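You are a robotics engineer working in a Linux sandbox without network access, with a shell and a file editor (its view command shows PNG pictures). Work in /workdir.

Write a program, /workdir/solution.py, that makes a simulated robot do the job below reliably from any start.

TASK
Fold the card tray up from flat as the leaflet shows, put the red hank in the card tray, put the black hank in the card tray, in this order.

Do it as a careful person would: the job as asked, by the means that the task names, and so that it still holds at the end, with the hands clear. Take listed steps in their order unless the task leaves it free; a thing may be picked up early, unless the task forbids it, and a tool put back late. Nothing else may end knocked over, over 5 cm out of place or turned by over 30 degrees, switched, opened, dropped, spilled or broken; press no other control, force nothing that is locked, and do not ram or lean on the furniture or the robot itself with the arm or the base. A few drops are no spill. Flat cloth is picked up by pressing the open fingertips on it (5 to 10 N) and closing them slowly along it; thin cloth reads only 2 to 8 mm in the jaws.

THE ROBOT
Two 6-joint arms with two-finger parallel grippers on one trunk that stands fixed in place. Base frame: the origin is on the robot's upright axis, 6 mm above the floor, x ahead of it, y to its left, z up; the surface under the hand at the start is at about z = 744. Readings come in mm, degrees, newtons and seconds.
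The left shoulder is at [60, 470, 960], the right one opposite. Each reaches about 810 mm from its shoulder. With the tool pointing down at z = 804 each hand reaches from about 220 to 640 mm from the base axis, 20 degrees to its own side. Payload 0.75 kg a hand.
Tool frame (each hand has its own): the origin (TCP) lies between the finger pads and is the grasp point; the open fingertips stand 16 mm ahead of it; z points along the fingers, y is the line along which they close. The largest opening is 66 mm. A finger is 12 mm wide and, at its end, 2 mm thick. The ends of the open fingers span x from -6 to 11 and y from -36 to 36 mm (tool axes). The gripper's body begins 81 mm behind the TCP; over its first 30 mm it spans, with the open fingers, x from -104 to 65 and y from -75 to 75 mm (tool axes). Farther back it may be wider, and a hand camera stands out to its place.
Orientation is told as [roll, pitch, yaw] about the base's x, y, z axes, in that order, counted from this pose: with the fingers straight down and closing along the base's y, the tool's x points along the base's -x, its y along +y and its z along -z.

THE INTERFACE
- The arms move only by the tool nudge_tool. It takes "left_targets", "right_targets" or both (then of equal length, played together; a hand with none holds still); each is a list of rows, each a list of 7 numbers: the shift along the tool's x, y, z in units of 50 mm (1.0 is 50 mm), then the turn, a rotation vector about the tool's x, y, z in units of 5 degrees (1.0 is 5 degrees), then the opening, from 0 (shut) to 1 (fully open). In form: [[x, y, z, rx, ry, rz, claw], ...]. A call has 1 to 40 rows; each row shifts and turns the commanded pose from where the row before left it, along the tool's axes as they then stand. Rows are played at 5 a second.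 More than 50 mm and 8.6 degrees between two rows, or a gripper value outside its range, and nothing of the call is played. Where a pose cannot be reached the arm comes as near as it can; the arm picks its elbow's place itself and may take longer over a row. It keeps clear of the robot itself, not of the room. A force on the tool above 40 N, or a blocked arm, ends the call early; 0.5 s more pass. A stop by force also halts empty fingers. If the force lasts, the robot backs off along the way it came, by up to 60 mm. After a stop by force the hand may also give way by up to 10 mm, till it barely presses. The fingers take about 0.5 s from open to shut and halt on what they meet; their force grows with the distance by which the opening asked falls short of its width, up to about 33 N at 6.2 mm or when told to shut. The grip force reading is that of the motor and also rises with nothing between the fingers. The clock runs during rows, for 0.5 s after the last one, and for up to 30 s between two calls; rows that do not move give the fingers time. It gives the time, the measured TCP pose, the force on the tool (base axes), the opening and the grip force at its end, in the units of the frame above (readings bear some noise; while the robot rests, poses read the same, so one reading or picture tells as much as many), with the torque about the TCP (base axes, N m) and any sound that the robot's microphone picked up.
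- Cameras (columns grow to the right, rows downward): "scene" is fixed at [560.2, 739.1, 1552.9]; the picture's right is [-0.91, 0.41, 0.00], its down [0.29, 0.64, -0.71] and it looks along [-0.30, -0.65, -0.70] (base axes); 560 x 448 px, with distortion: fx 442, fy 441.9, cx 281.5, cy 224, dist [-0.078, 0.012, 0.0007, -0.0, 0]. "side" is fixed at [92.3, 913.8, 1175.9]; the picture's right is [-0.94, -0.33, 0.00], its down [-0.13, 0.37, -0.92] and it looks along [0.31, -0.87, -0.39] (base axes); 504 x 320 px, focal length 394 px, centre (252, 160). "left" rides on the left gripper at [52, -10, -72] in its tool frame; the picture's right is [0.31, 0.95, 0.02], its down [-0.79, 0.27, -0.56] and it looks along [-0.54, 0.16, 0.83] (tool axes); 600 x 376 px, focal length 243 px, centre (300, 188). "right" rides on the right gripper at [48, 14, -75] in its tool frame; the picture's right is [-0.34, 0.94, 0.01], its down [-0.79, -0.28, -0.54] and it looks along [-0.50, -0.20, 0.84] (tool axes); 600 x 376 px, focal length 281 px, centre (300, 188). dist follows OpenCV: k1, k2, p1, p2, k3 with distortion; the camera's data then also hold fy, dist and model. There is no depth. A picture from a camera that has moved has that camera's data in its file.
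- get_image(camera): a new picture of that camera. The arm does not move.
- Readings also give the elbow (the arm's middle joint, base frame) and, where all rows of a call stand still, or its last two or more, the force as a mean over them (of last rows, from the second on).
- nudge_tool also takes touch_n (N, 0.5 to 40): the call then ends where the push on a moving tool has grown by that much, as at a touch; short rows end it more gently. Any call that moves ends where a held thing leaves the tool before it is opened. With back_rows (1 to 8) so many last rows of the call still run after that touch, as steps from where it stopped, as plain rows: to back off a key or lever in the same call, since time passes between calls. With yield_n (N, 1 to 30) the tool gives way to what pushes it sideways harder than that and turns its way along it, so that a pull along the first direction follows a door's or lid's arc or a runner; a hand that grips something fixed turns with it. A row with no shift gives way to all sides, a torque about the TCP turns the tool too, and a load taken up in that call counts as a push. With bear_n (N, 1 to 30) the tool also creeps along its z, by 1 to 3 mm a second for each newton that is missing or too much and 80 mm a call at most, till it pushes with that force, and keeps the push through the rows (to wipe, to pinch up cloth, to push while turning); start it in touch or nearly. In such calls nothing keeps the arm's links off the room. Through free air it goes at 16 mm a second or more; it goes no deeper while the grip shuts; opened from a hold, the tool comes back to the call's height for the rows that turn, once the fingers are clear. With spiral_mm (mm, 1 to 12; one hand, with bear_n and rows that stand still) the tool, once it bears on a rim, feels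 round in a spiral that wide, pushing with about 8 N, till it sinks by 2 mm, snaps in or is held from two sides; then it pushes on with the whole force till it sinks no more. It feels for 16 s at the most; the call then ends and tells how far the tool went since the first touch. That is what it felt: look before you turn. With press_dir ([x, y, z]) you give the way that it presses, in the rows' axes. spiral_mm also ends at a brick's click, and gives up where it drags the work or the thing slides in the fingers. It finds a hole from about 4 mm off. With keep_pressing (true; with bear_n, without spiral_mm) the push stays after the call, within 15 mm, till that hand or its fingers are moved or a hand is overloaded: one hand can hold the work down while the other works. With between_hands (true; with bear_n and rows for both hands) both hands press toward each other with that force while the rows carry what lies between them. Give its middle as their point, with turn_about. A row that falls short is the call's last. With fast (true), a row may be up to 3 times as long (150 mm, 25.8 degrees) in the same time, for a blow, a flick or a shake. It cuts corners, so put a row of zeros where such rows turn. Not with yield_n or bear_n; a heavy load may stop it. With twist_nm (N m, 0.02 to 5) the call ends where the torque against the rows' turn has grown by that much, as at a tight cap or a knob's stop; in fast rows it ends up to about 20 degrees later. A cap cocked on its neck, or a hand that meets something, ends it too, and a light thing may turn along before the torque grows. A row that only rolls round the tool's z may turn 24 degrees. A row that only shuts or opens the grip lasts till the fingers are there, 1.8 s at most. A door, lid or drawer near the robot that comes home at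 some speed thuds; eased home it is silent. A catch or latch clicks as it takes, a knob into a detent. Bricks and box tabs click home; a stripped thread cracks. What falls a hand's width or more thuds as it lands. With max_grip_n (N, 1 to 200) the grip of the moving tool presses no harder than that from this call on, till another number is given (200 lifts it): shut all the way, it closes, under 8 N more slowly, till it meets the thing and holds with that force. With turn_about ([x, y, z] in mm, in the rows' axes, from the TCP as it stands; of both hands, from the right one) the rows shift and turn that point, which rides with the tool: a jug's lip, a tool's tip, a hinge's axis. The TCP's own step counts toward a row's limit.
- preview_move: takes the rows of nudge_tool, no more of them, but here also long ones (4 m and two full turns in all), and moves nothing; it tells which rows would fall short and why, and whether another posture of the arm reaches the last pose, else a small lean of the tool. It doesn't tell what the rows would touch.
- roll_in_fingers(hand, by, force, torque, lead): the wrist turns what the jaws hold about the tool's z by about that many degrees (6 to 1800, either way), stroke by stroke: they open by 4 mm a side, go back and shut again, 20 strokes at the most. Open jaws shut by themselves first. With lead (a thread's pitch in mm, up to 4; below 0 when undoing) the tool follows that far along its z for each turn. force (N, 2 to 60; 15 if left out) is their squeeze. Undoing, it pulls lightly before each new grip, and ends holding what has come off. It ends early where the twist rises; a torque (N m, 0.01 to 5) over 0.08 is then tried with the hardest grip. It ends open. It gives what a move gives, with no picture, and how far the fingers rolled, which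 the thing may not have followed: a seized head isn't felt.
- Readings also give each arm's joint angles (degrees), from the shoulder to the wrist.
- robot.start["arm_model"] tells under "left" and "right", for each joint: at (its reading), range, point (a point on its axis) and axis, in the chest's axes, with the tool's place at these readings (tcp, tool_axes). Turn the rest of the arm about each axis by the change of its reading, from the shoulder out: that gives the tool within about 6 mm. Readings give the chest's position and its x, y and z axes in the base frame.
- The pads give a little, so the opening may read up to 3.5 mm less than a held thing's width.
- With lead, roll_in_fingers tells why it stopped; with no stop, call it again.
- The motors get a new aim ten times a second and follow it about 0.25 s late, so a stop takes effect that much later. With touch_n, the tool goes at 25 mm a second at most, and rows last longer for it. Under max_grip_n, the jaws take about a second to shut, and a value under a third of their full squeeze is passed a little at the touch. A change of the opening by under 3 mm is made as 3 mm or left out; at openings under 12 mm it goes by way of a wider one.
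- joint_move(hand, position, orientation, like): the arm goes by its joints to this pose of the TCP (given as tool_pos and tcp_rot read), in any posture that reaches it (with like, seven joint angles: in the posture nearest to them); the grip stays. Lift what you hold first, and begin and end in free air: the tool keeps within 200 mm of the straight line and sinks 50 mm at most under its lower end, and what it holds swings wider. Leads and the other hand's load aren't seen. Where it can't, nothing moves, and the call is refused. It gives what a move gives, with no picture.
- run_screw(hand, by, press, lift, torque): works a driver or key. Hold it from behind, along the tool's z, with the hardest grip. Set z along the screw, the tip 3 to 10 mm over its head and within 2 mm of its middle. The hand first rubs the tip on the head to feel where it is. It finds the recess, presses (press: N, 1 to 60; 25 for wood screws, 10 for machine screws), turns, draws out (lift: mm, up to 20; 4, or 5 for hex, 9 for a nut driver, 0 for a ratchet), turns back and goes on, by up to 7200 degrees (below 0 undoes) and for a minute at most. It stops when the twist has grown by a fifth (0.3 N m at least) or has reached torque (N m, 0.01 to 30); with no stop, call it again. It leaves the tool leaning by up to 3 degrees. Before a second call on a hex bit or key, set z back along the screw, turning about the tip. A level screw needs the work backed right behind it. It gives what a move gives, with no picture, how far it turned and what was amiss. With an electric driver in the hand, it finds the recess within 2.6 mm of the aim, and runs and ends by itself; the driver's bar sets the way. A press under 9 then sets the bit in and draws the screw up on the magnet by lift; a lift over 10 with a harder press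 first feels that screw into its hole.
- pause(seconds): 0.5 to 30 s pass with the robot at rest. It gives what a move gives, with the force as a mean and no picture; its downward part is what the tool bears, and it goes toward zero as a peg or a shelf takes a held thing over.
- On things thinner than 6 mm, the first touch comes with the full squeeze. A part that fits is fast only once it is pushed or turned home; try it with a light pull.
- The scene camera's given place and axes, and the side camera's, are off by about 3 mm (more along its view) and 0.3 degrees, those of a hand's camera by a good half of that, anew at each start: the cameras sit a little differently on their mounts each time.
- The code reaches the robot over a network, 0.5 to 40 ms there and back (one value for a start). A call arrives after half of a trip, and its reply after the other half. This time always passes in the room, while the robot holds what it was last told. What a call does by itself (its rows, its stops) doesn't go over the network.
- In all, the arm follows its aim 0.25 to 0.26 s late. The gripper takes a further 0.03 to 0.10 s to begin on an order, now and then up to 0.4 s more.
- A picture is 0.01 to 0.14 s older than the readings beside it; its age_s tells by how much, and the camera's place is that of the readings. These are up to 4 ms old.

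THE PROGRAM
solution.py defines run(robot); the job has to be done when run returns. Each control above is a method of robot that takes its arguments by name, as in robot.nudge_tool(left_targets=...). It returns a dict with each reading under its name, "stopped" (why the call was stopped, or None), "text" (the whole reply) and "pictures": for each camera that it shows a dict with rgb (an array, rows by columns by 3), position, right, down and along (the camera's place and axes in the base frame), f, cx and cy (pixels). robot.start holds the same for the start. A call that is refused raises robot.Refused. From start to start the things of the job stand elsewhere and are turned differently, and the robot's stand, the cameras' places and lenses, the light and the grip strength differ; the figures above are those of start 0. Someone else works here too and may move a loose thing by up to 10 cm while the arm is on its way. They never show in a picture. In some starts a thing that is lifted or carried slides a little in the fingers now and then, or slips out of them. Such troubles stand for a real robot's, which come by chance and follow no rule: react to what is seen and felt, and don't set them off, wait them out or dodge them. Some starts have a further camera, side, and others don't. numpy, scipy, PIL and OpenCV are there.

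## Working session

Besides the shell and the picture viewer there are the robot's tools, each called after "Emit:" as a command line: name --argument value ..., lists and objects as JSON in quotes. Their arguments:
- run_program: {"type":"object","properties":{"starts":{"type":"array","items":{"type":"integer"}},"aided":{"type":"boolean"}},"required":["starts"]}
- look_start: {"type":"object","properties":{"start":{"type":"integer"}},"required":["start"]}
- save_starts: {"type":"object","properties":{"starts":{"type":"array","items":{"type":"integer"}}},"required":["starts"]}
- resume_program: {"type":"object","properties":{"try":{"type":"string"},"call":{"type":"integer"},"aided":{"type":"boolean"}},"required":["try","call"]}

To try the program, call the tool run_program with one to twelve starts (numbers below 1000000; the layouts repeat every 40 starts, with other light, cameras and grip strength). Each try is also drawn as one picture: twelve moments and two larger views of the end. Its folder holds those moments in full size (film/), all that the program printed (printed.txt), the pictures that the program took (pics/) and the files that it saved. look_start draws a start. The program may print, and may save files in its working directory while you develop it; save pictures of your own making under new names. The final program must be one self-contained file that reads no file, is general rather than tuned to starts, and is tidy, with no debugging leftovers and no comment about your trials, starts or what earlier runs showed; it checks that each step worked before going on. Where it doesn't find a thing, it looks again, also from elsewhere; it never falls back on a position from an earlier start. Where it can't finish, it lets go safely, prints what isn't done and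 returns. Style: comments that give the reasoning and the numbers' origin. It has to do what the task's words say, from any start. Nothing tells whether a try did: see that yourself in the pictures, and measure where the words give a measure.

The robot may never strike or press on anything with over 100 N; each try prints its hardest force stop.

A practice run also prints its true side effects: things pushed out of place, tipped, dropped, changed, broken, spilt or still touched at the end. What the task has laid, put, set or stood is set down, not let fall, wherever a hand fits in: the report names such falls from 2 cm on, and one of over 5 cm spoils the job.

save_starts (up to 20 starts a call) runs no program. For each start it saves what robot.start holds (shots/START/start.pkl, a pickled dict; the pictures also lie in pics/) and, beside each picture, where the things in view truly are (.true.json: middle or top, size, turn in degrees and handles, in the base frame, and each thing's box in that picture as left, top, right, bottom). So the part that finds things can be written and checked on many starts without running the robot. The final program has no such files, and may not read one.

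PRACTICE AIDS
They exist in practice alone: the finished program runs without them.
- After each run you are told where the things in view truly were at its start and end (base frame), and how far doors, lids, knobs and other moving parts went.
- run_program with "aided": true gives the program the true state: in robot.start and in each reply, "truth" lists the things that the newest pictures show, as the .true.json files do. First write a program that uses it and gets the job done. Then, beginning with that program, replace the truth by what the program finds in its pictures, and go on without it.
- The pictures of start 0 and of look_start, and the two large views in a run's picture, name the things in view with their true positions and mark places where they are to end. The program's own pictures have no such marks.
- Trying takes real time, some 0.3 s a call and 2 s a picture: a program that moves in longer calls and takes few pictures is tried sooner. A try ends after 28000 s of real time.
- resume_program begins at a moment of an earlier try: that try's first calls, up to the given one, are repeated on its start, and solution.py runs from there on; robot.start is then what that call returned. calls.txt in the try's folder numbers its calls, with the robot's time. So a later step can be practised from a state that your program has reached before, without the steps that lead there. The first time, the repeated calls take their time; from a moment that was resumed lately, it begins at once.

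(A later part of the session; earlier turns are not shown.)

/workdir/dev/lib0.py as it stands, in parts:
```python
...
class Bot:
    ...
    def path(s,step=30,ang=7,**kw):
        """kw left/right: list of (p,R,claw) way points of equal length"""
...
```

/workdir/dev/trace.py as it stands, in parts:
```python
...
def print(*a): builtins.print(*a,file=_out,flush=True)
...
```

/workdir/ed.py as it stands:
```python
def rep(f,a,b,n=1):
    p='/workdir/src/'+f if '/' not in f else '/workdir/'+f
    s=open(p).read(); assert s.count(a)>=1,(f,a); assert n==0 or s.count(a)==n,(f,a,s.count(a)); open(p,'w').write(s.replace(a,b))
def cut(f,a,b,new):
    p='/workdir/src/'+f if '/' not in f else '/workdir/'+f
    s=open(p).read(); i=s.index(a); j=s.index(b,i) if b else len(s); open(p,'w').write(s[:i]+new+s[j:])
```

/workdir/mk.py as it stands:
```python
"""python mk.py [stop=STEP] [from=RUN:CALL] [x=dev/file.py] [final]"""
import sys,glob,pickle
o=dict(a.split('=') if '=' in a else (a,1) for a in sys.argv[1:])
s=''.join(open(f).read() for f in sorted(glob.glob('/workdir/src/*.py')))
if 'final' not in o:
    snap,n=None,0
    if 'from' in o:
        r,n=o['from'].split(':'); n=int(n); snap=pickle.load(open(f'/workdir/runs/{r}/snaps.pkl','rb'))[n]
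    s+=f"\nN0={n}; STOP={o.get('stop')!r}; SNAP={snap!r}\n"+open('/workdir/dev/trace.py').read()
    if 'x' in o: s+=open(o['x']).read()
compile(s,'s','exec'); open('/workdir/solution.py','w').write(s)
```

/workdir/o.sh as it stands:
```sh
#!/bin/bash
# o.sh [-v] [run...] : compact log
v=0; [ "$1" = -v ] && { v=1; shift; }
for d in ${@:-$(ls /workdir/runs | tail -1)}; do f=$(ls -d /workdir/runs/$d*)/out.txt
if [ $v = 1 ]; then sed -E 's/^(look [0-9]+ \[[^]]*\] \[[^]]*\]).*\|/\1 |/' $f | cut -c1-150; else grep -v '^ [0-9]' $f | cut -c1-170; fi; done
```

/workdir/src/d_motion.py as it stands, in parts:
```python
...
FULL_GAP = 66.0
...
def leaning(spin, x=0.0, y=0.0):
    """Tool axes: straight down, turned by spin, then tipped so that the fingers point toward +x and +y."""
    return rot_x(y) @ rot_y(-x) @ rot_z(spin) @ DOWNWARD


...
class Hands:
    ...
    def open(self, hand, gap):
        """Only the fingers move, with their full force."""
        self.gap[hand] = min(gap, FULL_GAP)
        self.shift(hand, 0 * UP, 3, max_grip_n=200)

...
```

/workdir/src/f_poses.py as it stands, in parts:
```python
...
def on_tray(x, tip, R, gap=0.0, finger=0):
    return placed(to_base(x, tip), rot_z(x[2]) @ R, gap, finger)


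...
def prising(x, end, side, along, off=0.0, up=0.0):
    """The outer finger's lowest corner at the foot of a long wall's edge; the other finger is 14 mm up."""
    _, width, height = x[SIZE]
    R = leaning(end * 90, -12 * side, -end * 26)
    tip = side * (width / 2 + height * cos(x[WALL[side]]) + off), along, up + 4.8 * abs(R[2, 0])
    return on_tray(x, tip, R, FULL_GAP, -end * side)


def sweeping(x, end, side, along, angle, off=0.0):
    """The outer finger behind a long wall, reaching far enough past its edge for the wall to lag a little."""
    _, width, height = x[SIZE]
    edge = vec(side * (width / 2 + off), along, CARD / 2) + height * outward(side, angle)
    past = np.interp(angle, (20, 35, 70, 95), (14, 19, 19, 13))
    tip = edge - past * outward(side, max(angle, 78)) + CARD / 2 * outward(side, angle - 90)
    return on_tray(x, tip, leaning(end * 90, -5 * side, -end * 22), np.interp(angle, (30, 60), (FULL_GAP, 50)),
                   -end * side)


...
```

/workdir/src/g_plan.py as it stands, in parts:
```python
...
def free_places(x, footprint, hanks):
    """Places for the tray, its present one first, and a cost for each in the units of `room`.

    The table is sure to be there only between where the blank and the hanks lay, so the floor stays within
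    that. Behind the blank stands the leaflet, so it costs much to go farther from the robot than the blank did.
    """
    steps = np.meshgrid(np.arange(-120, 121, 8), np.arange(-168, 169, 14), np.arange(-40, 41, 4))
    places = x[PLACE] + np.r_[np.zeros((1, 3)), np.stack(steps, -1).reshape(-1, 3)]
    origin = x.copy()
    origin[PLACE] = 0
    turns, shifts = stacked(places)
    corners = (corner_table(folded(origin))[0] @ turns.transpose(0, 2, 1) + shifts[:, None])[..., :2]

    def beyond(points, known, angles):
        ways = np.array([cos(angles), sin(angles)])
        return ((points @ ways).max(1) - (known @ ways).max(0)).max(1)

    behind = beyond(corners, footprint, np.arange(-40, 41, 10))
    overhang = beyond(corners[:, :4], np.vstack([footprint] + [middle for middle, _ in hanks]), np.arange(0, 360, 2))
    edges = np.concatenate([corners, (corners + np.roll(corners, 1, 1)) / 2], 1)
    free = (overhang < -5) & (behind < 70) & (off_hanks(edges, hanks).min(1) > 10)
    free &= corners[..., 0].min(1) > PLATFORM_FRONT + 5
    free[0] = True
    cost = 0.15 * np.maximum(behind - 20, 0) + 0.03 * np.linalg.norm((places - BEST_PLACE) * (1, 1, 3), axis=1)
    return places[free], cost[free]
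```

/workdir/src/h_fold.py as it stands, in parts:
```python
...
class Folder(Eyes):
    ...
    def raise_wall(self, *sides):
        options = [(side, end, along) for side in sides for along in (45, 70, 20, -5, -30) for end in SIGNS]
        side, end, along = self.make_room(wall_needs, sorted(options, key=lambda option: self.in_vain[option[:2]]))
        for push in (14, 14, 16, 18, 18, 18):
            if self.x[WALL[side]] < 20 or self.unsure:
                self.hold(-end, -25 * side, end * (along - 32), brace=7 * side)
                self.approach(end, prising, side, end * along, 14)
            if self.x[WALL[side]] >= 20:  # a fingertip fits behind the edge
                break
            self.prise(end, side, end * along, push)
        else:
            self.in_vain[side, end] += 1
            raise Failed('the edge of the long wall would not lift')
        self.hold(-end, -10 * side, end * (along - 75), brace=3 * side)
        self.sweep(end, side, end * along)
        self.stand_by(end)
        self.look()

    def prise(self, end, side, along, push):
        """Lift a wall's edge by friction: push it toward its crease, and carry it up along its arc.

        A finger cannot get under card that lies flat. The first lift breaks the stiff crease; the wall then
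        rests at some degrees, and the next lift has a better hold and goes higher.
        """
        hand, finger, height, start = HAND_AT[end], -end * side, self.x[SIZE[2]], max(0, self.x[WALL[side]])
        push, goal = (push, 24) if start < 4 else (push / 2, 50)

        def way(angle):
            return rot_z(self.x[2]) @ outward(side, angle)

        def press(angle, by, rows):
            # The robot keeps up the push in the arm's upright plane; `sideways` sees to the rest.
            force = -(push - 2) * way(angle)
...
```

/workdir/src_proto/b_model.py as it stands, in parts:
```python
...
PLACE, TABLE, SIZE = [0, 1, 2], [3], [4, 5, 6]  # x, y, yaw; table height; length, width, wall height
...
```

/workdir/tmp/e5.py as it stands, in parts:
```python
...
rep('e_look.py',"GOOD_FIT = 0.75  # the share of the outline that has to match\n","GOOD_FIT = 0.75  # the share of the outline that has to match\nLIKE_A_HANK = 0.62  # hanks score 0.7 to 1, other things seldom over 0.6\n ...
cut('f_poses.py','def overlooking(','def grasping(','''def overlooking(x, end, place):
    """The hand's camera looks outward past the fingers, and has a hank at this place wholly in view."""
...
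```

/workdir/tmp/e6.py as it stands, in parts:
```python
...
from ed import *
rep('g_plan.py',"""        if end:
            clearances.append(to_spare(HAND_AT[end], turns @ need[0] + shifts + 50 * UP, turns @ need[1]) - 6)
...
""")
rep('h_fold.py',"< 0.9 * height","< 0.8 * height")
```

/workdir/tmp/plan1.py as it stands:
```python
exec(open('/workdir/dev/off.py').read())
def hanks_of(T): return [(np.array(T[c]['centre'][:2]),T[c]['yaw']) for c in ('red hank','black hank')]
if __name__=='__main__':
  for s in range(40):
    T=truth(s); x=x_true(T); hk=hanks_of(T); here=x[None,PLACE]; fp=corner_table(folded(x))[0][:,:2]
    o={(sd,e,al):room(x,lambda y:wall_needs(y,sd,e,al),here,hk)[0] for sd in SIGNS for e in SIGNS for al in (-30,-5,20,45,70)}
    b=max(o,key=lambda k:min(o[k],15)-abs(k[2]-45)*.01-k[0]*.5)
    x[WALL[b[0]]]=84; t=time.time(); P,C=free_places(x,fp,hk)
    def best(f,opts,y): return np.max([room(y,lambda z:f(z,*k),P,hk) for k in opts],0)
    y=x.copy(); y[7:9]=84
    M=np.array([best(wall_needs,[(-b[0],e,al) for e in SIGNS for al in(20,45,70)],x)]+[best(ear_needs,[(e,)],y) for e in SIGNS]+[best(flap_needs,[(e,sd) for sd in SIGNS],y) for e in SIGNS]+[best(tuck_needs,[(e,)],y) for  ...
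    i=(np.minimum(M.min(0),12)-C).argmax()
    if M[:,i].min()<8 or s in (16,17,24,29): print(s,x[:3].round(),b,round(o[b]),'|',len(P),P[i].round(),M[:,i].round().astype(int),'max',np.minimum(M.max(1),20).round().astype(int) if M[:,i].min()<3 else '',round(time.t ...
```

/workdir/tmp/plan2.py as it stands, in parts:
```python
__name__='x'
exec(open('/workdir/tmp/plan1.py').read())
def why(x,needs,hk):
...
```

```bash
cd /workdir && cat > tmp/e7.py <<'EOF'
import sys; sys.path.insert(0,'/workdir')
from ed import *
rep('f_poses.py',"R = leaning(end * 90, -12 * side, -end * 26)","R = leaning(-end * 90, -12 * side, -end * 26)")
rep('f_poses.py',"return on_tray(x, tip, R, FULL_GAP, -end * side)","return on_tray(x, tip, R, FULL_GAP, end * side)")
rep('f_poses.py',"""    return on_tray(x, tip, leaning(end * 90, -5 * side, -end * 22), np.interp(angle, (30, 60), (FULL_GAP, 50)),
                   -end * side)
""","""    gap = np.interp(angle, (30, 60), (FULL_GAP, 50))
    return on_tray(x, tip, leaning(-end * 90, -5 * side, -end * 22), gap, end * side)
""")
rep('h_fold.py',"HAND_AT[end], -end * side, self.x[SIZE[2]]","HAND_AT[end], end * side, self.x[SIZE[2]]")
rep('h_fold.py',"(45, 70, 20, -5, -30)","(45, 70, 15, -15, -45, -75)")
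rep('h_fold.py',"end * (along - 75)","end * (along - 80)")
rep('g_plan.py',"""    overhang = beyond(corners[:, :4], np.vstack([footprint] + [middle for middle, _ in hanks]), np.arange(0, 360, 2))
""","""    table = np.vstack([footprint, footprint + (50, 0)] + [middle for middle, _ in hanks])
    overhang = beyond(corners[:, :4], table, np.arange(0, 360, 2))
""")
rep('g_plan.py',"""    The table is sure to be there only between where the blank and the hanks lay, so the floor stays within
    that. Behind the blank stands the leaflet, so it costs much to go farther from the robot than the blank did.
""","""    The table is sure to be there only between where the blank and the hanks lay, and toward the leaflet behind
    them. The floor stays within that, and it costs much to go nearer to the leaflet than the blank did.
""")
rep('tmp/plan1.py',"(-30,-5,20,45,70)","(45,70,15,-15,-45,-75)")
EOF
python tmp/e7.py && python mk.py && python tmp/plan1.py | cut -c1-150
```

```text
3 [500. -20.   2.] (-1, -1, -15) 14 | 1978 [452.  -6.   6.] [-19 -14 -10  45  33 -15   5] max [20 20 20 20 20 20 20] 0.9
7 [314.  37.   7.] (1, 1, 45) 33 | 237 [378.  37.  11.] [ 4 10  8  6 14  3 38] max [20 20 20 20 20 20 20] 0.4
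16 [320.  69.  29.] (1, 1, 45) 34 | 383 [384.  27.   9.] [ 9 12 15 31 32 11 44] max  0.5
17 [344.  -8.  40.] (1, 1, 45) 49 | 381 [400. -36.  12.] [27 31  8 25 31 31 26] max  0.4
18 [ 347. -134.   10.] (1, -1, 15) 26 | 780 [379. -50.  10.] [12 42  6 29 25 48 25] max  0.6
24 [406. -26.  44.] (-1, -1, 45) 24 | 994 [390. -12.   8.] [28 31 19 38 20 36 41] max  0.6
29 [ 335. -168.  -36.] (1, -1, -75) 0 | 1067 [383. -56.   4.] [10 49  9 42 17 48 26] max  0.6
37 [484. -21.  -4.] (-1, 1, 45) 15 | 1195 [444.  -7.  -4.] [ -9   6 -14  20  35  17 -10] max [20 20 20 20 20 20 20] 0.6
```

Emit:
run_program --starts '[1,7,13,16,17,24,29,37]' --aided true

```text
start 1: the program ran to its end; ended at 246 s after 161 calls; force stops 0; side effects: none; picture: runs/053_start1/film.png
truly, at the start (base frame, mm): card tray middle [444.0, -141.0, 756.0], turned -65.0 degrees; red hank middle [561.0, 336.0, 766.0], turned 7.0 degrees; card tray inside top [447.0, -140.0, 757.0], turned -65.0 degrees; black hank middle [392.0, -393.0, 766.0], turned 134.0 degrees; card tray left inner wall middle [364.0, 32.0, 756.0], turned to 0.0 degrees (shut 90.0, open 0.0); card tray left wall top middle [377.0, 6.0, 756.0], turned to 0.0 degrees (shut 90.0, open 0.0); card tray front wall middle [357.0, -181.0, 756.0], turned to 0.0 degrees (shut 90.0, open 0.0); card tray left outer wall middle [389.0, -21.0, 756.0], turned to 0.0 degrees (shut 90.0, open 0.0); card tray right front ear middle [414.0, -302.0, 756.0], turned to 0.0 degrees (shut 90.0, open 0.0); card tray left back ear middle [474.0, 19.0, 756.0], turned to 0.0 degrees (shut 90.0, open 0.0); card tray left front ear middle [303.0, -59.0, 756.0], turned to 0.0 degrees (shut 90.0, open 0.0); card tray right outer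 wall middle [499.0, -262.0, 756.0], turned to 0.0 degrees (shut 90.0, open 0.0); card tray right wall top middle [511.0, -289.0, 756.0], turned to 0.0 degrees (shut 90.0, open 0.0); card tray right inner wall middle [523.0, -315.0, 756.0], turned to 0.0 degrees (shut 90.0, open 0.0); card tray back wall middle [531.0, -102.0, 756.0], turned to 0.0 degrees (shut 90.0, open 0.0); card tray right back ear middle [585.0, -223.0, 756.0], turned to 0.0 degrees (shut 90.0, open 0.0)
truly, at the end (base frame, mm): card tray middle [453.0, -138.0, 756.0], turned -65.0 degrees; red hank middle [561.0, 336.0, 766.0], turned 7.0 degrees; card tray inside top [457.0, -137.0, 757.0], turned -65.0 degrees; black hank middle [392.0, -393.0, 766.0], turned 134.0 degrees; card tray right front ear middle [426.0, -299.0, 756.0], turned to 0.0 degrees (shut 90.0, open 0.0); card tray front wall middle [367.0, -179.0, 756.0], turned to 0.0 degrees (shut 90.0, open 0.0); card tray right inner wall middle [535.0, -311.0, 756.0], turned to -0.0 degrees (shut 90.0, open 0.0); card tray right wall top middle [523.0, -285.0, 756.0], turned to -0.0 degrees (shut 90.0, open 0.0); card tray right outer wall middle [510.0, -258.0, 756.0], turned to 0.0 degrees (shut 90.0, open 0.0)
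truly, parts that move: card tray left inner wall turns from 90 (shut) to 0 (open) degrees: 0 at the start, 0 to 0 on the way, -0 at the end; card tray left wall top turns from 90 (shut) to 0 (open) degrees: 0 at the start, 0 to 0 on the way, -0 at the end; card tray front wall turns from 90 (shut) to 0 (open) degrees: 0 at the start, 0 to 0 on the way, 0 at the end; card tray left outer wall turns from 90 (shut) to 0 (open) degrees: 0 at the start, 0 to 0.1 on the way, 0.1 at the end; card tray right front ear turns from 90 (shut) to 0 (open) degrees: 0 at the start, 0 to 0 on the way, 0 at the end; card tray left back ear turns from 90 (shut) to 0 (open) degrees: 0 at the start, 0 to 0 on the way, 0 at the end; card tray left front ear turns from 90 (shut) to 0 (open) degrees: 0 at the start, 0 to 0 on the way, 0 at the end; card tray right outer wall turns from 90 (shut) to 0 (open) degrees: 0 at the start, 0 to 0 on the way, 0 at the end

start 7: the program ran to its end; ended at 846 s after 567 calls; force stops 0; side effects: none; picture: runs/053_start7/film.png
truly, at the start (base frame, mm): card tray middle [314.0, 37.0, 747.0], turned -83.0 degrees; red hank middle [370.0, 412.0, 757.0], turned -4.0 degrees; card tray inside top [319.0, 37.0, 748.0], turned -83.0 degrees; black hank middle [397.0, -266.0, 757.0], turned -144.0 degrees; card tray right outer wall middle [331.0, -107.0, 747.0], turned to 0.0 degrees (shut 90.0, open 0.0); card tray right wall top middle [335.0, -142.0, 747.0], turned to 0.0 degrees (shut 90.0, open 0.0); card tray right inner wall middle [339.0, -176.0, 747.0], turned to 0.0 degrees (shut 90.0, open 0.0); card tray right back ear middle [437.0, -94.0, 747.0], turned to 0.0 degrees (shut 90.0, open 0.0); card tray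 right front ear middle [225.0, -119.0, 747.0], turned to 0.0 degrees (shut 90.0, open 0.0); card tray left wall top middle [293.0, 215.0, 747.0], turned to 0.0 degrees (shut 90.0, open 0.0); card tray left back ear middle [403.0, 193.0, 747.0], turned to 0.0 degrees (shut 90.0, open 0.0); card tray left inner wall middle [289.0, 249.0, 747.0], turned to 0.0 degrees (shut 90.0, open 0.0); card tray left outer wall middle [297.0, 180.0, 747.0], turned to 0.0 degrees (shut 90.0, open 0.0); card tray back wall middle [421.0, 49.0, 747.0], turned to 0.0 degrees (shut 90.0, open 0.0); card tray front wall middle [207.0, 24.0, 747.0], turned to 0.0 degrees (shut 90.0, open 0.0); card tray left front ear middle [191.0, 168.0, 747.0], turned to 0.0 degrees (shut 90.0, open 0.0)
truly, at the end (base frame, mm): card tray middle [325.0, 39.0, 747.0], turned -88.0 degrees; red hank middle [361.0, 46.0, 760.0], turned -87.0 degrees; card tray inside top [329.0, 39.0, 748.0], turned -88.0 degrees; black hank middle [294.0, 37.0, 760.0], turned -87.0 degrees; card tray left wall top middle [321.0, 149.0, 810.0], turned to 83.4 degrees (shut 90.0, open 0.0); card tray left outer wall middle [321.0, 152.0, 778.0], turned to 89.6 degrees (shut 90.0, open 0.0); card tray left inner wall middle [321.0, 145.0, 779.0], turned to 95.9 degrees (shut 90.0, open 0.0); card tray front wall middle [248.0, 36.0, 778.0], turned to 89.3 degrees (shut 90.0, open 0.0); card tray back wall middle [402.0, 41.0, 778.0], turned to 89.3 degrees (shut 90.0, open 0.0); card tray right wall top middle [329.0, -72.0, 810.0], turned to 83.3 degrees (shut 90.0, open 0.0); card tray right front ear middle [287.0, -73.0, 777.0], turned to 89.6 degrees (shut 90.0, open 0.0); card tray right inner wall middle [329.0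, -68.0, 779.0], turned to 96.0 degrees (shut 90.0, open 0.0); card tray right outer wall middle [329.0, -75.0, 778.0], turned to 89.6 degrees (shut 90.0, open 0.0)
truly, parts that move: card tray right outer wall turns from 90 (shut) to 0 (open) degrees: 0 at the start, 0 to 91 on the way, 89.6 at the end; card tray right wall top turns from 90 (shut) to 0 (open) degrees: 0 at the start, 0 to 97.9 on the way, 83.3 at the end; card tray right inner wall turns from 90 (shut) to 0 (open) degrees: 0 at the start, 0 to 110.3 on the way, 96 at the end; card tray right back ear turns from 90 (shut) to 0 (open) degrees: 0 at the start, -18.7 to 139 on the way, 89.6 at the end; card tray right front ear turns from 90 (shut) to 0 (open) degrees: 0 at the start, -16.3 to 140.6 on the way, 89.6 at the end; card tray left wall top turns from 90 (shut) to 0 (open) degrees: 0 at the start, 0 to 98.4 on the way, 83.4 at the end; card tray left back ear turns from 90 (shut) to 0 (open) degrees: 0 at the start, -18.7 to 139.2 on the way, 89.6 at the end; card tray left inner wall turns from 90 (shut) to 0 (open) degrees: 0 at the start, 0 to 109.9 on the way, 95.9 at the end

start 13: the program ran to its end; ended at 833 s after 539 calls; force stops 1, the hardest at 43 N; side effects: none; picture: runs/053_start13/film.png
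truly, at the start (base frame, mm): card tray middle [390.0, 18.0, 745.0], turned -97.0 degrees; red hank middle [352.0, 407.0, 756.0], turned 98.0 degrees; card tray inside top [394.0, 17.0, 746.0], turned -97.0 degrees; black hank middle [459.0, -416.0, 756.0], turned -57.0 degrees; card tray left front ear middle [305.0, 169.0, 745.0], turned to 0.0 degrees (shut 90.0, open 0.0); card tray left outer wall middle [406.0, 159.0, 745.0], turned to 0.0 degrees (shut 90.0, open 0.0); card tray left wall top middle [411.0, 193.0, 745.0], turned to 0.0 degrees (shut 90.0, open 0.0); card tray front wall middle [286.0, 30.0, 745.0], turned to 0.0 degrees (shut 90.0, open 0.0); card tray left inner wall middle [415.0, 226.0, 745.0], turned to 0.0 degrees (shut 90.0, open 0.0); card tray right outer wall middle [373.0, -124.0, 745.0], turned to 0.0 degrees (shut 90.0, open 0.0); card tray right wall top middle [369.0, -158.0, 745.0], turned to 0.0 degrees (shut 90.0, open 0.0); card tray right front ear middle [271.0, -110.0, 745.0], turned to 0.0 degrees (shut 90.0, open 0.0); card tray right inner wall middle [365.0, -191.0, 745.0], turned to 0.0 degrees (shut 90.0, open 0.0); card tray left back ear middle [508.0, 145.0, 745.0], turned to 0.0 degrees (shut 90.0, open 0.0); card tray right back ear middle [475.0, -134.0, 745.0], turned to 0.0 degrees (shut 90.0, open 0.0); card tray back wall middle [493.0, 5.0, 745.0], turned to 0.0 degrees (shut 90.0, open 0.0)
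truly, at the end (base frame, mm): card tray middle [392.0, 23.0, 745.0], turned -100.0 degrees; red hank middle [352.0, 407.0, 756.0], turned 98.0 degrees; card tray inside top [396.0, 22.0, 746.0], turned -100.0 degrees; black hank middle [459.0, -416.0, 756.0], turned -57.0 degrees; card tray left front ear middle [370.0, 141.0, 777.0], turned to 82.6 degrees (shut 90.0, open 0.0); card tray left inner wall middle [424.0, 204.0, 813.0], turned to 1.1 degrees (shut 90.0, open 0.0); card tray front wall middle [318.0, 36.0, 776.0], turned to 86.0 degrees (shut 90.0, open 0.0); card tray left wall top middle [420.0, 180.0, 789.0], turned to 1.1 degrees (shut 90.0, open 0.0); card tray left outer wall middle [415.0, 155.0, 766.0], turned to 42.6 degrees (shut 90.0, open 0.0); card tray right inner wall middle [371.0, -97.0, 812.0], turned to 68.0 degrees (shut 90.0, open 0.0); card tray left back ear middle [455.0, 126.0, 778.0], turned to 81.1 degrees (shut 90.0, open 0.0); card tray right outer wall middle [369.0, -105.0, 769.0], turned to 51.2 degrees (shut 90.0, open 0.0); card tray right back ear middle [415.0, -95.0, 778.0], turned to 82.2 degrees (shut 90.0, open 0.0); card tray right front ear middle [331.0, -79.0, 777.0], turned to 84.3 degrees (shut 90.0, open 0.0)
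truly, parts that move: card tray left front ear turns from 90 (shut) to 0 (open) degrees: 0 at the start, -22.5 to 141.3 on the way, 82.6 at the end; card tray left outer wall turns from 90 (shut) to 0 (open) degrees: 0 at the start, 0 to 86 on the way, 42.6 at the end; card tray left wall top turns from 90 (shut) to 0 (open) degrees: 0 at the start, 0 to 6.8 on the way, 1.1 at the end; card tray front wall turns from 90 (shut) to 0 (open) degrees: 0 at the start, 0 to 144.5 on the way, 86 at the end; card tray left inner wall turns from 90 (shut) to 0 (open) degrees: 0 at the start, 0 to 5.9 on the way, 1.1 at the end; card tray right outer wall turns from 90 (shut) to 0 (open) degrees: 0 at the start, 0 to 91.4 on the way, 51.2 at the end; card tray right wall top turns from 90 (shut) to 0 (open) degrees: 0 at the start, 0 to 71 on the way, 38.2 at the end; card tray right front ear turns from 90 (shut) to 0 (open) degrees: 0 at the start, -22.5 to 140.5 on the way, 84.3 at the end

start 16: the program ran to its end; ended at 898 s after 581 calls; force stops 0; side effects: none; picture: runs/053_start16/film.png
truly, at the start (base frame, mm): card tray middle [320.0, 69.0, 750.0], turned -61.0 degrees; red hank middle [291.0, 380.0, 761.0], turned -7.0 degrees; card tray inside top [324.0, 71.0, 751.0], turned -61.0 degrees; black hank middle [563.0, -301.0, 761.0], turned 119.0 degrees; card tray right front ear middle [294.0, -102.0, 750.0], turned to 0.0 degrees (shut 90.0, open 0.0); card tray front wall middle [227.0, 18.0, 750.0], turned to 0.0 degrees (shut 90.0, open 0.0); card tray right outer wall middle [385.0, -51.0, 750.0], turned to 0.0 degrees (shut 90.0, open 0.0); card tray right wall top middle [402.0, -81.0, 750.0], turned to 0.0 degrees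 (shut 90.0, open 0.0); card tray right inner wall middle [418.0, -110.0, 750.0], turned to 0.0 degrees (shut 90.0, open 0.0); card tray left outer wall middle [254.0, 189.0, 750.0], turned to 0.0 degrees (shut 90.0, open 0.0); card tray left back ear middle [346.0, 239.0, 750.0], turned to 0.0 degrees (shut 90.0, open 0.0); card tray left wall top middle [238.0, 218.0, 750.0], turned to 0.0 degrees (shut 90.0, open 0.0); card tray left inner wall middle [222.0, 247.0, 750.0], turned to 0.0 degrees (shut 90.0, open 0.0); card tray back wall middle [413.0, 120.0, 750.0], turned to 0.0 degrees (shut 90.0, open 0.0); card tray left front ear middle [162.0, 139.0, 750.0], turned to 0.0 degrees (shut 90.0, open 0.0); card tray right back ear middle [477.0, -1.0, 750.0], turned to 0.0 degrees (shut 90.0, open 0.0)
truly, at the end (base frame, mm): card tray middle [339.0, 25.0, 750.0], turned -84.0 degrees; red hank middle [371.0, 36.0, 764.0], turned -84.0 degrees; card tray inside top [343.0, 25.0, 751.0], turned -84.0 degrees; black hank middle [311.0, 21.0, 764.0], turned -85.0 degrees; card tray right wall top middle [349.0, -78.0, 811.0], turned to 83.5 degrees (shut 90.0, open 0.0); card tray right front ear middle [307.0, -82.0, 779.0], turned to 89.6 degrees (shut 90.0, open 0.0); card tray right outer wall middle [349.0, -82.0, 780.0], turned to 89.6 degrees (shut 90.0, open 0.0); card tray right inner wall middle [349.0, -74.0, 781.0], turned to 95.8 degrees (shut 90.0, open 0.0)
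truly, parts that move: card tray right front ear turns from 90 (shut) to 0 (open) degrees: 0 at the start, -24.1 to 141.2 on the way, 89.6 at the end; card tray front wall turns from 90 (shut) to 0 (open) degrees: 0 at the start, 0 to 145 on the way, 89.3 at the end; card tray right outer wall turns from 90 (shut) to 0 (open) degrees: 0 at the start, 0 to 90.9 on the way, 89.6 at the end; card tray right wall top turns from 90 (shut) to 0 (open) degrees: 0 at the start, 0 to 98 on the way, 83.5 at the end; card tray right inner wall turns from 90 (shut) to 0 (open) degrees: 0 at the start, 0 to 110.6 on the way, 95.8 at the end; card tray left outer wall turns from 90 (shut) to 0 (open) degrees: 0 at the start, 0 to 90.4 on the way, 89.6 at the end; card tray left back ear turns from 90 (shut) to 0 (open) degrees: 0 at the start, -18.1 to 140 on the way, 89.6 at the end; card tray left wall top turns from 90 (shut) to 0 (open) degrees: 0 at the start, 0 to 98.2 on the way, 84 at the end

start 17: the program ran to its end; ended at 306 s after 220 calls; force stops 0; side effects: none; picture: runs/053_start17/film.png
truly, at the start (base frame, mm): card tray middle [344.0, -8.0, 755.0], turned -50.0 degrees; red hank middle [491.0, 327.0, 766.0], turned -147.0 degrees; card tray inside top [347.0, -5.0, 757.0], turned -50.0 degrees; black hank middle [409.0, -349.0, 766.0], turned 46.0 degrees; card tray left back ear middle [326.0, 174.0, 755.0], turned to 0.0 degrees (shut 90.0, open 0.0); card tray left outer wall middle [248.0, 104.0, 755.0], turned to 0.0 degrees (shut 90.0, open 0.0); card tray back wall middle [425.0, 61.0, 755.0], turned to 0.0 degrees (shut 90.0, open 0.0); card tray left wall top middle [227.0, 129.0, 755.0], turned to 0.0 degrees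 (shut 90.0, open 0.0); card tray left inner wall middle [206.0, 153.0, 755.0], turned to 0.0 degrees (shut 90.0, open 0.0); card tray front wall middle [263.0, -77.0, 755.0], turned to 0.0 degrees (shut 90.0, open 0.0); card tray left front ear middle [167.0, 38.0, 755.0], turned to 0.0 degrees (shut 90.0, open 0.0); card tray right front ear middle [361.0, -191.0, 755.0], turned to 0.0 degrees (shut 90.0, open 0.0); card tray right outer wall middle [440.0, -121.0, 755.0], turned to 0.0 degrees (shut 90.0, open 0.0); card tray right back ear middle [521.0, -54.0, 755.0], turned to 0.0 degrees (shut 90.0, open 0.0); card tray right wall top middle [461.0, -145.0, 755.0], turned to 0.0 degrees (shut 90.0, open 0.0); card tray right inner wall middle [481.0, -169.0, 755.0], turned to 0.0 degrees (shut 90.0, open 0.0)
truly, at the end (base frame, mm): card tray middle [341.0, -12.0, 755.0], turned -47.0 degrees; red hank middle [491.0, 327.0, 766.0], turned -147.0 degrees; card tray inside top [344.0, -9.0, 757.0], turned -47.0 degrees; black hank middle [409.0, -349.0, 766.0], turned 46.0 degrees; card tray right front ear middle [365.0, -194.0, 755.0], turned to 0.0 degrees (shut 90.0, open 0.0); card tray left back ear middle [316.0, 169.0, 755.0], turned to 0.0 degrees (shut 90.0, open 0.0); card tray left inner wall middle [197.0, 144.0, 755.0], turned to -0.0 degrees (shut 90.0, open 0.0); card tray left wall top middle [219.0, 120.0, 755.0], turned to -0.0 degrees (shut 90.0, open 0.0); card tray right inner wall middle [484.0, -168.0, 755.0], turned to -0.0 degrees (shut 90.0, open 0.0); card tray right wall top middle [463.0, -145.0, 755.0], turned to 0.0 degrees (shut 90.0, open 0.0); card tray left outer wall middle [241.0, 97.0, 755.0], turned to 0.1 degrees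 (shut 90.0, open 0.0); card tray right outer wall middle [441.0, -121.0, 755.0], turned to 0.1 degrees (shut 90.0, open 0.0); card tray front wall middle [262.0, -84.0, 755.0], turned to 0.0 degrees (shut 90.0, open 0.0)
truly, parts that move: card tray left back ear turns from 90 (shut) to 0 (open) degrees: 0 at the start, 0 to 0.1 on the way, 0 at the end; card tray left outer wall turns from 90 (shut) to 0 (open) degrees: 0 at the start, 0 to 0.1 on the way, 0.1 at the end; card tray back wall turns from 90 (shut) to 0 (open) degrees: 0 at the start, 0 to 10.9 on the way, 0 at the end; card tray left wall top turns from 90 (shut) to 0 (open) degrees: 0 at the start, 0 to 0 on the way, -0 at the end; card tray left inner wall turns from 90 (shut) to 0 (open) degrees: 0 at the start, 0 to 0 on the way, -0 at the end; card tray front wall turns from 90 (shut) to 0 (open) degrees: 0 at the start, 0 to 0 on the way, 0 at the end; card tray left front ear turns from 90 (shut) to 0 (open) degrees: 0 at the start, 0 to 0 on the way, 0 at the end; card tray right front ear turns from 90 (shut) to 0 (open) degrees: 0 at the start, 0 to 0 on the way, 0 at the end

start 24: the program ran to its end; ended at 1015 s after 693 calls; force stops 3, the hardest at 50 N; side effects: none; picture: runs/053_start24/film.png
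truly, at the start (base frame, mm): card tray middle [406.0, -26.0, 749.0], turned -46.0 degrees; red hank middle [251.0, 288.0, 760.0], turned -82.0 degrees; card tray inside top [409.0, -23.0, 750.0], turned -46.0 degrees; black hank middle [615.0, -343.0, 760.0], turned -71.0 degrees; card tray left wall top middle [292.0, 93.0, 749.0], turned to 0.0 degrees (shut 90.0, open 0.0); card tray left inner wall middle [271.0, 115.0, 749.0], turned to 0.0 degrees (shut 90.0, open 0.0); card tray left outer wall middle [314.0, 71.0, 749.0], turned to 0.0 degrees (shut 90.0, open 0.0); card tray left back ear middle [386.0, 143.0, 749.0], turned to 0.0 degrees (shut 90.0, open 0.0); card tray left front ear middle [239.0, 2.0, 749.0], turned to 0.0 degrees (shut 90.0, open 0.0); card tray back wall middle [481.0, 46.0, 749.0], turned to 0.0 degrees (shut 90.0, open 0.0); card tray front wall middle [332.0, -97.0, 749.0], turned to 0.0 degrees (shut 90.0, open 0.0); leaflet middle [658.0, 215.0, 880.0], turned -39.0 degrees; card tray right outer wall middle [499.0, -122.0, 749.0], turned to 0.0 degrees (shut 90.0, open 0.0); card tray right back ear middle [574.0, -54.0, 749.0], turned to 0.0 degrees (shut 90.0, open 0.0); card tray right wall top middle [520.0, -145.0, 749.0], turned to 0.0 degrees (shut 90.0, open 0.0); card tray right front ear middle [426.0, -195.0, 749.0], turned to 0.0 degrees (shut 90.0, open 0.0)
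truly, at the end (base frame, mm): card tray middle [390.0, 4.0, 749.0], turned -78.0 degrees; red hank middle [251.0, 288.0, 760.0], turned -82.0 degrees; card tray inside top [394.0, 5.0, 750.0], turned -78.0 degrees; black hank middle [615.0, -343.0, 760.0], turned -71.0 degrees; card tray left inner wall middle [354.0, 171.0, 811.0], turned to 1.2 degrees (shut 90.0, open 0.0); card tray left wall top middle [359.0, 149.0, 789.0], turned to 1.1 degrees (shut 90.0, open 0.0); card tray left outer wall middle [364.0, 127.0, 768.0], turned to 42.9 degrees (shut 90.0, open 0.0); card tray right wall top middle [411.0, -96.0, 804.0], turned to 93.2 degrees (shut 90.0, open 0.0); card tray left back ear middle [410.0, 116.0, 777.0], turned to 84.5 degrees (shut 90.0, open 0.0); card tray right outer wall middle [412.0, -100.0, 777.0], turned to 89.5 degrees (shut 90.0, open 0.0); card tray left front ear middle [327.0, 97.0, 775.0], turned to 87.0 degrees (shut 90.0, open 0.0); card tray right inner wall middle [410.0, -93.0, 777.0], turned to 86.1 degrees (shut 90.0, open 0.0); card tray right back ear middle [453.0, -88.0, 777.0], turned to 89.6 degrees (shut 90.0, open 0.0)
truly, parts that move: card tray left wall top turns from 90 (shut) to 0 (open) degrees: 0 at the start, -0.1 to 6.6 on the way, 1.1 at the end; card tray left inner wall turns from 90 (shut) to 0 (open) degrees: 0 at the start, 0 to 5.6 on the way, 1.2 at the end; card tray left outer wall turns from 90 (shut) to 0 (open) degrees: 0 at the start, 0 to 85.8 on the way, 42.9 at the end; card tray left back ear turns from 90 (shut) to 0 (open) degrees: 0 at the start, -23.8 to 138.5 on the way, 84.5 at the end; card tray left front ear turns from 90 (shut) to 0 (open) degrees: 0 at the start, -16.8 to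 138.8 on the way, 87 at the end; card tray back wall turns from 90 (shut) to 0 (open) degrees: 0 at the start, 0 to 144.9 on the way, 87.7 at the end; card tray front wall turns from 90 (shut) to 0 (open) degrees: 0 at the start, 0 to 142.3 on the way, 90 at the end; card tray right outer wall turns from 90 (shut) to 0 (open) degrees: 0 at the start, -0.1 to 90.6 on the way, 89.5 at the end

start 29: the program ran to its end; ended at 213 s after 142 calls; force stops 0; side effects: none; picture: runs/053_start29/film.png
truly, at the start (base frame, mm): card tray middle [335.0, -168.0, 749.0], turned -126.0 degrees; red hank middle [325.0, 216.0, 759.0], turned -156.0 degrees; card tray inside top [338.0, -170.0, 750.0], turned -126.0 degrees; black hank middle [408.0, -497.0, 759.0], turned -88.0 degrees; card tray left front ear middle [335.0, -10.0, 749.0], turned to 0.0 degrees (shut 90.0, open 0.0); card tray front wall middle [258.0, -112.0, 749.0], turned to 0.0 degrees (shut 90.0, open 0.0); card tray left outer wall middle [410.0, -66.0, 749.0], turned to 0.0 degrees (shut 90.0, open 0.0); card tray left wall top middle [427.0, -42.0, 749.0], turned to 0.0 degrees (shut 90.0, open 0.0); card tray left inner wall middle [444.0, -18.0, 749.0], turned to 0.0 degrees (shut 90.0, open 0.0); card tray left back ear middle [486.0, -121.0, 749.0], turned to 0.0 degrees (shut 90.0, open 0.0); card tray back wall middle [411.0, -224.0, 749.0], turned to 0.0 degrees (shut 90.0, open 0.0); card tray right back ear middle [335.0, -326.0, 749.0], turned to 0.0 degrees (shut 90.0, open 0.0); card tray right outer wall middle [260.0, -270.0, 749.0], turned to 0.0 degrees (shut 90.0, open 0.0); card tray right wall top middle [243.0, -294.0, 749.0], turned to 0.0 degrees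 (shut 90.0, open 0.0); card tray right inner wall middle [225.0, -318.0, 749.0], turned to 0.0 degrees (shut 90.0, open 0.0); leaflet middle [642.0, -117.0, 880.0], turned -75.0 degrees
truly, at the end (base frame, mm): card tray middle [316.0, -161.0, 749.0], turned -133.0 degrees; red hank middle [325.0, 216.0, 759.0], turned -156.0 degrees; card tray inside top [319.0, -163.0, 750.0], turned -133.0 degrees; black hank middle [408.0, -497.0, 759.0], turned -88.0 degrees; card tray right back ear middle [296.0, -316.0, 759.0], turned to -0.0 degrees (shut 90.0, open 0.0); card tray right inner wall middle [189.0, -296.0, 749.0], turned to -0.0 degrees (shut 90.0, open 0.0); card tray right wall top middle [209.0, -275.0, 749.0], turned to -0.0 degrees (shut 90.0, open 0.0); card tray right outer wall middle [229.0, -253.0, 749.0], turned to 0.0 degrees (shut 90.0, open 0.0); card tray back wall middle [384.0, -224.0, 759.0], turned to 24.1 degrees (shut 90.0, open 0.0); card tray right front ear middle [161.0, -189.0, 749.0], turned to 0.0 degrees (shut 90.0, open 0.0); card tray left back ear middle [470.0, -130.0, 759.0], turned to -0.1 degrees (shut 90.0, open 0.0); card tray front wall middle [247.0, -96.0, 749.0], turned to 0.0 degrees (shut 90.0, open 0.0)
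truly, parts that move: card tray left front ear turns from 90 (shut) to 0 (open) degrees: 0 at the start, 0 to 1.3 on the way, 1.2 at the end; card tray front wall turns from 90 (shut) to 0 (open) degrees: 0 at the start, 0 to 0 on the way, 0 at the end; card tray left outer wall turns from 90 (shut) to 0 (open) degrees: 0 at the start, 0 to 0.1 on the way, 0 at the end; card tray left wall top turns from 90 (shut) to 0 (open) degrees: 0 at the start, 0 to 0 on the way, 0 at the end; card tray left inner wall turns from 90 (shut) to 0 (open) degrees: 0 at the start, 0 to 0 on the way, -0 at the end; card tray left back ear turns from 90 (shut) to 0 (open) degrees: 0 at the start, -0.1 to 0 on the way, -0.1 at the end; card tray back wall turns from 90 (shut) to 0 (open) degrees: 0 at the start, 0 to 48.2 on the way, 24.1 at the end; card tray right back ear turns from 90 (shut) to 0 (open) degrees: 0 at the start, 0 to 0 on the way, -0 at the end

start 37: the program ran to its end; ended at 298 s after 200 calls; force stops 0; side effects: none; picture: runs/053_start37/film.png
truly, at the start (base frame, mm): card tray middle [484.0, -21.0, 754.0], turned -94.0 degrees; red hank middle [398.0, 352.0, 764.0], turned 179.0 degrees; card tray inside top [488.0, -21.0, 756.0], turned -94.0 degrees; black hank middle [477.0, -306.0, 764.0], turned 158.0 degrees; card tray right front ear middle [373.0, -143.0, 754.0], turned to 0.0 degrees (shut 90.0, open 0.0); card tray left front ear middle [392.0, 115.0, 754.0], turned to 0.0 degrees (shut 90.0, open 0.0); card tray front wall middle [381.0, -14.0, 754.0], turned to 0.0 degrees (shut 90.0, open 0.0); card tray right outer wall middle [475.0, -146.0, 754.0], turned to 0.0 degrees (shut 90.0, open 0.0); card tray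 right wall top middle [473.0, -176.0, 754.0], turned to 0.0 degrees (shut 90.0, open 0.0); card tray right inner wall middle [471.0, -206.0, 754.0], turned to 0.0 degrees (shut 90.0, open 0.0); card tray left wall top middle [495.0, 134.0, 754.0], turned to 0.0 degrees (shut 90.0, open 0.0); card tray left inner wall middle [497.0, 164.0, 754.0], turned to 0.0 degrees (shut 90.0, open 0.0); card tray left outer wall middle [493.0, 104.0, 754.0], turned to 0.0 degrees (shut 90.0, open 0.0); card tray right back ear middle [576.0, -157.0, 754.0], turned to 0.0 degrees (shut 90.0, open 0.0); card tray left back ear middle [594.0, 101.0, 754.0], turned to 0.0 degrees (shut 90.0, open 0.0); card tray back wall middle [586.0, -28.0, 754.0], turned to 0.0 degrees (shut 90.0, open 0.0)
truly, at the end (base frame, mm): card tray middle [500.0, -17.0, 754.0], turned -100.0 degrees; red hank middle [398.0, 352.0, 764.0], turned 179.0 degrees; card tray inside top [504.0, -18.0, 756.0], turned -100.0 degrees; black hank middle [477.0, -306.0, 764.0], turned 158.0 degrees; card tray right inner wall middle [469.0, -200.0, 754.0], turned to -0.0 degrees (shut 90.0, open 0.0); card tray left front ear middle [439.0, 124.0, 779.0], turned to -1.1 degrees (shut 90.0, open 0.0); card tray right front ear middle [395.0, -130.0, 779.0], turned to -1.1 degrees (shut 90.0, open 0.0); card tray right wall top middle [474.0, -171.0, 754.0], turned to 0.0 degrees (shut 90.0, open 0.0); card tray front wall middle [417.0, -3.0, 780.0], turned to 73.2 degrees (shut 90.0, open 0.0); card tray right outer wall middle [479.0, -141.0, 754.0], turned to 0.0 degrees (shut 90.0, open 0.0)
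truly, parts that move: card tray right front ear turns from 90 (shut) to 0 (open) degrees: 0 at the start, -10.7 to 0.1 on the way, -1.1 at the end; card tray left front ear turns from 90 (shut) to 0 (open) degrees: 0 at the start, -10.7 to 0 on the way, -1.1 at the end; card tray front wall turns from 90 (shut) to 0 (open) degrees: 0 at the start, 0 to 139.8 on the way, 73.2 at the end; card tray right outer wall turns from 90 (shut) to 0 (open) degrees: 0 at the start, 0 to 0.1 on the way, 0 at the end; card tray right wall top turns from 90 (shut) to 0 (open) degrees: 0 at the start, 0 to 0 on the way, 0 at the end; card tray right inner wall turns from 90 (shut) to 0 (open) degrees: 0 at the start, 0 to 0 on the way, -0 at the end; card tray left wall top turns from 90 (shut) to 0 (open) degrees: 0 at the start, 0 to 0 on the way, -0 at the end; card tray left inner wall turns from 90 (shut) to 0 (open) degrees: 0 at the start, 0 to 0 on the way, -0 at the end
```

```bash
cd /workdir && cat > s.sh <<'EOF'
#!/bin/bash
# s.sh RUNPREFIX : one-paragraph summary per start
for d in /workdir/runs/$1*; do python3 - $d <<'PY'
import sys,re
o=[]
for l in open(sys.argv[1]+'/out.txt'):
    l=l.rstrip()
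    if l.startswith('=='):
        n=re.match(r'== (\w+)',l).group(1); c=re.search(r'call (\d+)',l).group(1)
        o.append({'survey':'S','raise_wall':'W'+c,'prise':'p','sweep':'s','draw':'d','turn_ear':'E'+c,'raise_flap':'F'+c,'close_end':'C'+c,'pack':'P'+c,'pick':'k','let_go':''}[n])
    elif l.startswith('While'): o.append('<'+l.split(': ',1)[1][:70]+'>')
    elif '>>' in l and 'touch' not in l and 'passed its' not in l: o.append('*'*l.count('click') if 'click' in l else '{'+l[6:90]+'}')
    elif l.startswith(('END','Not','Trace')) or 'Error' in l: o.append('\n   '+l[:130])
print(sys.argv[1].split('_')[-1],' '.join(o))
PY
done
EOF
bash s.sh 053
```

```text
start1 S W31 p {48 ['stopped in row 6 (left hand): the arm was blocked (hand on something outside); } <stopped in row 6 (left hand): the arm was blocked (hand on something o>  W57 p {74 ['stopped in row 6 (left hand): the arm was blocked (hand on something outside); } <stopped in row 6 (left hand): the arm was blocked (hand on something o>  W83 p {100 ['stopped in row 6 (left hand): the arm was blocked (hand on something outside);} <stopped in row 6 (left hand): the arm was blocked (hand on something o>  W109 p {126 ['stopped in row 6 (left hand): the arm was blocked (hand on something outside);} <stopped in row 6 (left hand): the arm was blocked (hand on something o>  W135 p {152 ['stopped in row 6 (left hand): the arm was blocked (hand on something outside);} <stopped in row 6 (left hand): the arm was blocked (hand on something o>   
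   Not done: raise 2 long wall(s); turn in the left front ear; turn in the left back ear; turn in the right front ear; turn in the ri 
   END call 161 t=246 real=236 |453,-138 y25
start13 S W31 p p s W121 p p s E209 E234 E249 E274 F289 F312 C334 C384 <the inner wall jams>  C425 <the inner wall jams>  C463 <stopped in row 3 (right hand): the force on the tool passed its limit >  C500 <the inner wall jams>   
   Not done: close the right end; close the left end; put the red hank in; put the black hank in 
   END call 539 t=833 real=970 F86 B83 lf83 lb81 rf84 rb82 Lo43 Lt1 Li1 Ro51 Rt38 Ri68 |392,23 y-10
start16 S W31 p {48 ['stopped in row 6 (left hand): the arm was blocked (hand on something outside); } <stopped in row 6 (left hand): the arm was blocked (hand on something o>  W57 p p s W144 d p p s E253 d E291 E306 E331 F346 F369 C391 {422 ['stopped in row 3 (right hand): the held thing left the tool; the commanded pos} {428 ['stopped in row 7 (right hand): the held thing left the tool; the commanded pos} ** C454 ** P502 k P541 k 
   END call 581 t=898 real=1008 F89 B89 lf90 lb90 rf90 rb90 Lo90 Lt84 Li95 Ro90 Rt84 Ri96 |339,25 y6
start17 S W31 p p p {107 ['stopped in row 6 (left hand): the arm was blocked (hand on something outside);} <stopped in row 6 (left hand): the arm was blocked (hand on something o>  W116 p {133 ['stopped in row 6 (left hand): the arm was blocked (hand on something outside);} <stopped in row 6 (left hand): the arm was blocked (hand on something o>  W142 p {159 ['stopped in row 6 (left hand): the arm was blocked (hand on something outside);} <stopped in row 6 (left hand): the arm was blocked (hand on something o>  W168 p {185 ['stopped in row 6 (left hand): the arm was blocked (hand on something outside);} <stopped in row 6 (left hand): the arm was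 blocked (hand on something o>  W194 p {211 ['stopped in row 6 (left hand): the arm was blocked (hand on something outside);} <stopped in row 6 (left hand): the arm was blocked (hand on something o>   
   Not done: raise 2 long wall(s); turn in the left front ear; turn in the left back ear; turn in the right front ear; turn in the ri 
   END call 220 t=306 real=314 |341,-12 y43
start24 S W31 p p p p p s W163 d p p p p p p <the edge of the long wall would not lift>  W280 s W309 p s E363 d E401 E416 E441 F456 d F493 d C529 C589 ** C621 <stopped in row 7 (right hand): the force on the tool passed its limit >  C647 <stopped in row 7 (right hand): the force on the tool passed its limit >  C670 <stopped in row 7 (right hand): the force on the tool passed its limit >   
   Not done: close the right end; close the left end; put the red hank in; put the black hank in 
   END call 693 t=1015 real=1162 F90 B88 lf87 lb84 rf90 rb90 Lo43 Lt1 Li1 Ro90 Rt93 Ri86 |390,4 y12
start29 S W31 {39 ['left hand out of reach, : row 7 (row 7: joint 2 at its end (1 is at the shoulde} p p <a place is out of the left arm's reach>  W106 <a place is out of the left arm's reach>  W115 <a place is out of the left arm's reach>  W124 <a place is out of the left arm's reach>  W133 <a place is out of the left arm's reach>   
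   Not done: raise 2 long wall(s); turn in the left front ear; turn in the left back ear; turn in the right front ear; turn in the ri 
   END call 142 t=213 real=209 B24 lf1 |316,-161 y-43
start37 S W31 p p s W119 d <the long wall is not between the fingers>  W136 d <the long wall is not between the fingers>  W152 d <the long wall is not between the fingers>  W168 d <the long wall is not between the fingers>  W184 d <the long wall is not between the fingers>   
   Not done: raise 1 long wall(s); turn in the left front ear; turn in the left back ear; turn in the right front ear; turn in the ri 
   END call 200 t=298 real=281 F73 lf-1 rf-1 |500,-17 y-10
start7 S W31 p p s W114 d p s E199 d E237 E252 E277 F292 F315 C337 {378 ['stopped in row 2 (right hand): the held thing left the tool; the commanded pos} ** C408 ** P459 k {479 ['stopped in row 4 (left hand): the held thing left the tool; the commanded pose} <it slipped out of the fingers>  P488 k P527 k 
   END call 567 t=846 real=942 F89 B89 lf90 lb90 rf90 rb90 Lo90 Lt83 Li96 Ro90 Rt83 Ri96 |325,39 y2
```

```bash
cd /workdir
grep -h -m1 'blocked' runs/053_start1/out.txt | cut -c1-300; grep -n -i -m2 'blocked' runs/053_start1/calls.txt | cut -c1-400
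for r in 053_start1 053_start16; do bash o.sh -v $r | sed -n '/room wall/,/While/p' | head -14 | cut -c1-100 | sed 's/ g6[56].[0-9]//' | grep -v -E 'prisi.*14 8|look|>>|While'; done; echo; bash o.sh -v 053_start17 | sed -n '/room wall/,/While/p' | awk '/While/{exit} {print}' | cut -c1-100 | sed 's/ g6[56].[0-9]//' | grep -v -E 'prisi.*14 8|look|>>|While' | head -34
```

```text
   >> 48 ['stopped in row 6 (left hand): the arm was blocked (hand on something outside); the commanded pose is now the measured one']
room wall_needs (1, 1, 45) [35]
 37 r holdi[-25 13 25] e[-1 -1 -1] [-26 12 5] f[0 0 1] g0.0 
 38 r bear [-27 12 2] f[-2 -2 20] g0.0 
 39 r bear [-27 11 2] f[-11 2 23] g0.0 
== prise[1 1 45 14] call 44 t=70 real=58
 46 l prisi[1 45 0 -1] e[5 -1 3] [108 47 10] f[2 -4 -1] 
 47 l shift [104 47 10] f[3 -3 -2] 
 48 l shift [103 43 9] f[1 -1 1] 
room wall_needs (1, 1, 45) [35]

room wall_needs (1, 1, 45) [47]
 37 r holdi[-25 13 25] e[0 -1 -1] [-25 12 5] f[-0 -1 1] g0.0 
 38 r bear [-25 12 3] f[-1 -3 21] g0.0 
 39 r bear [-25 12 3] f[-4 7 22] g0.0 
== prise[1 1 45 14] call 44 t=66 real=55
 46 l prisi[1 45 0 -1] e[10 -1 2] [113 46 9] f[2 7 14] 
 47 l shift [113 46 9] f[5 6 14] 
 48 l shift [102 42 9] f[15 6 12] 
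 49 l bear [102 42 8] f[17 -4 7] 
 50 l bear [99 47 9] f[13 -8 -0] |342,-10 y41
 51 l bear [99 48 9] f[14 -8 -3] B1 |342,-10 y42
 52 l bear [99 48 13] f[12 -9 -3] B4
 53 l bear [98 48 12] f[17 -8 -2] 
 54 l bear [97 49 12] f[15 -9 -3] |341,-10 y42
 55 l bear [97 49 12] f[14 -8 -2] 
 56 l bear [97 49 12] f[15 -6 -2] 
 57 l bear [97 49 13] f[15 -5 -1] 
 58 l bear [97 49 12] f[15 -6 -0] 
 59 l bear [97 50 12] f[12 -5 -0] 
 60 l bear [97 49 12] f[15 -5 -0] B3
 61 l bear [97 49 12] f[14 -6 0] 
 62 l bear [97 49 12] f[15 -6 0] 
 63 l bear [97 50 12] f[15 -3 -0] 
 64 l bear [97 50 12] f[14 -5 -0] 
 65 l bear [97 50 12] f[14 -6 -1] 
 66 l bear [97 50 12] f[14 -5 -1] 
 67 l bear [97 50 11] f[15 -7 -1] 
 69 l shift [118 43 29] f[-0 3 1] B0
== prise[1 1 45 14] call 74 t=105 real=114
 76 l prisi[1 45 0 -1] e[13 2 2] [116 50 9] f[3 8 14] 
 77 l shift [116 49 9] f[6 12 18] 
 78 l shift [102 44 9] f[15 6 14] 
 79 l bear [102 45 9] f[16 -1 10] 
 80 l bear [102 46 8] f[15 -10 1] sed: read error on /workdir/runs/053_start1: Is a directory
```

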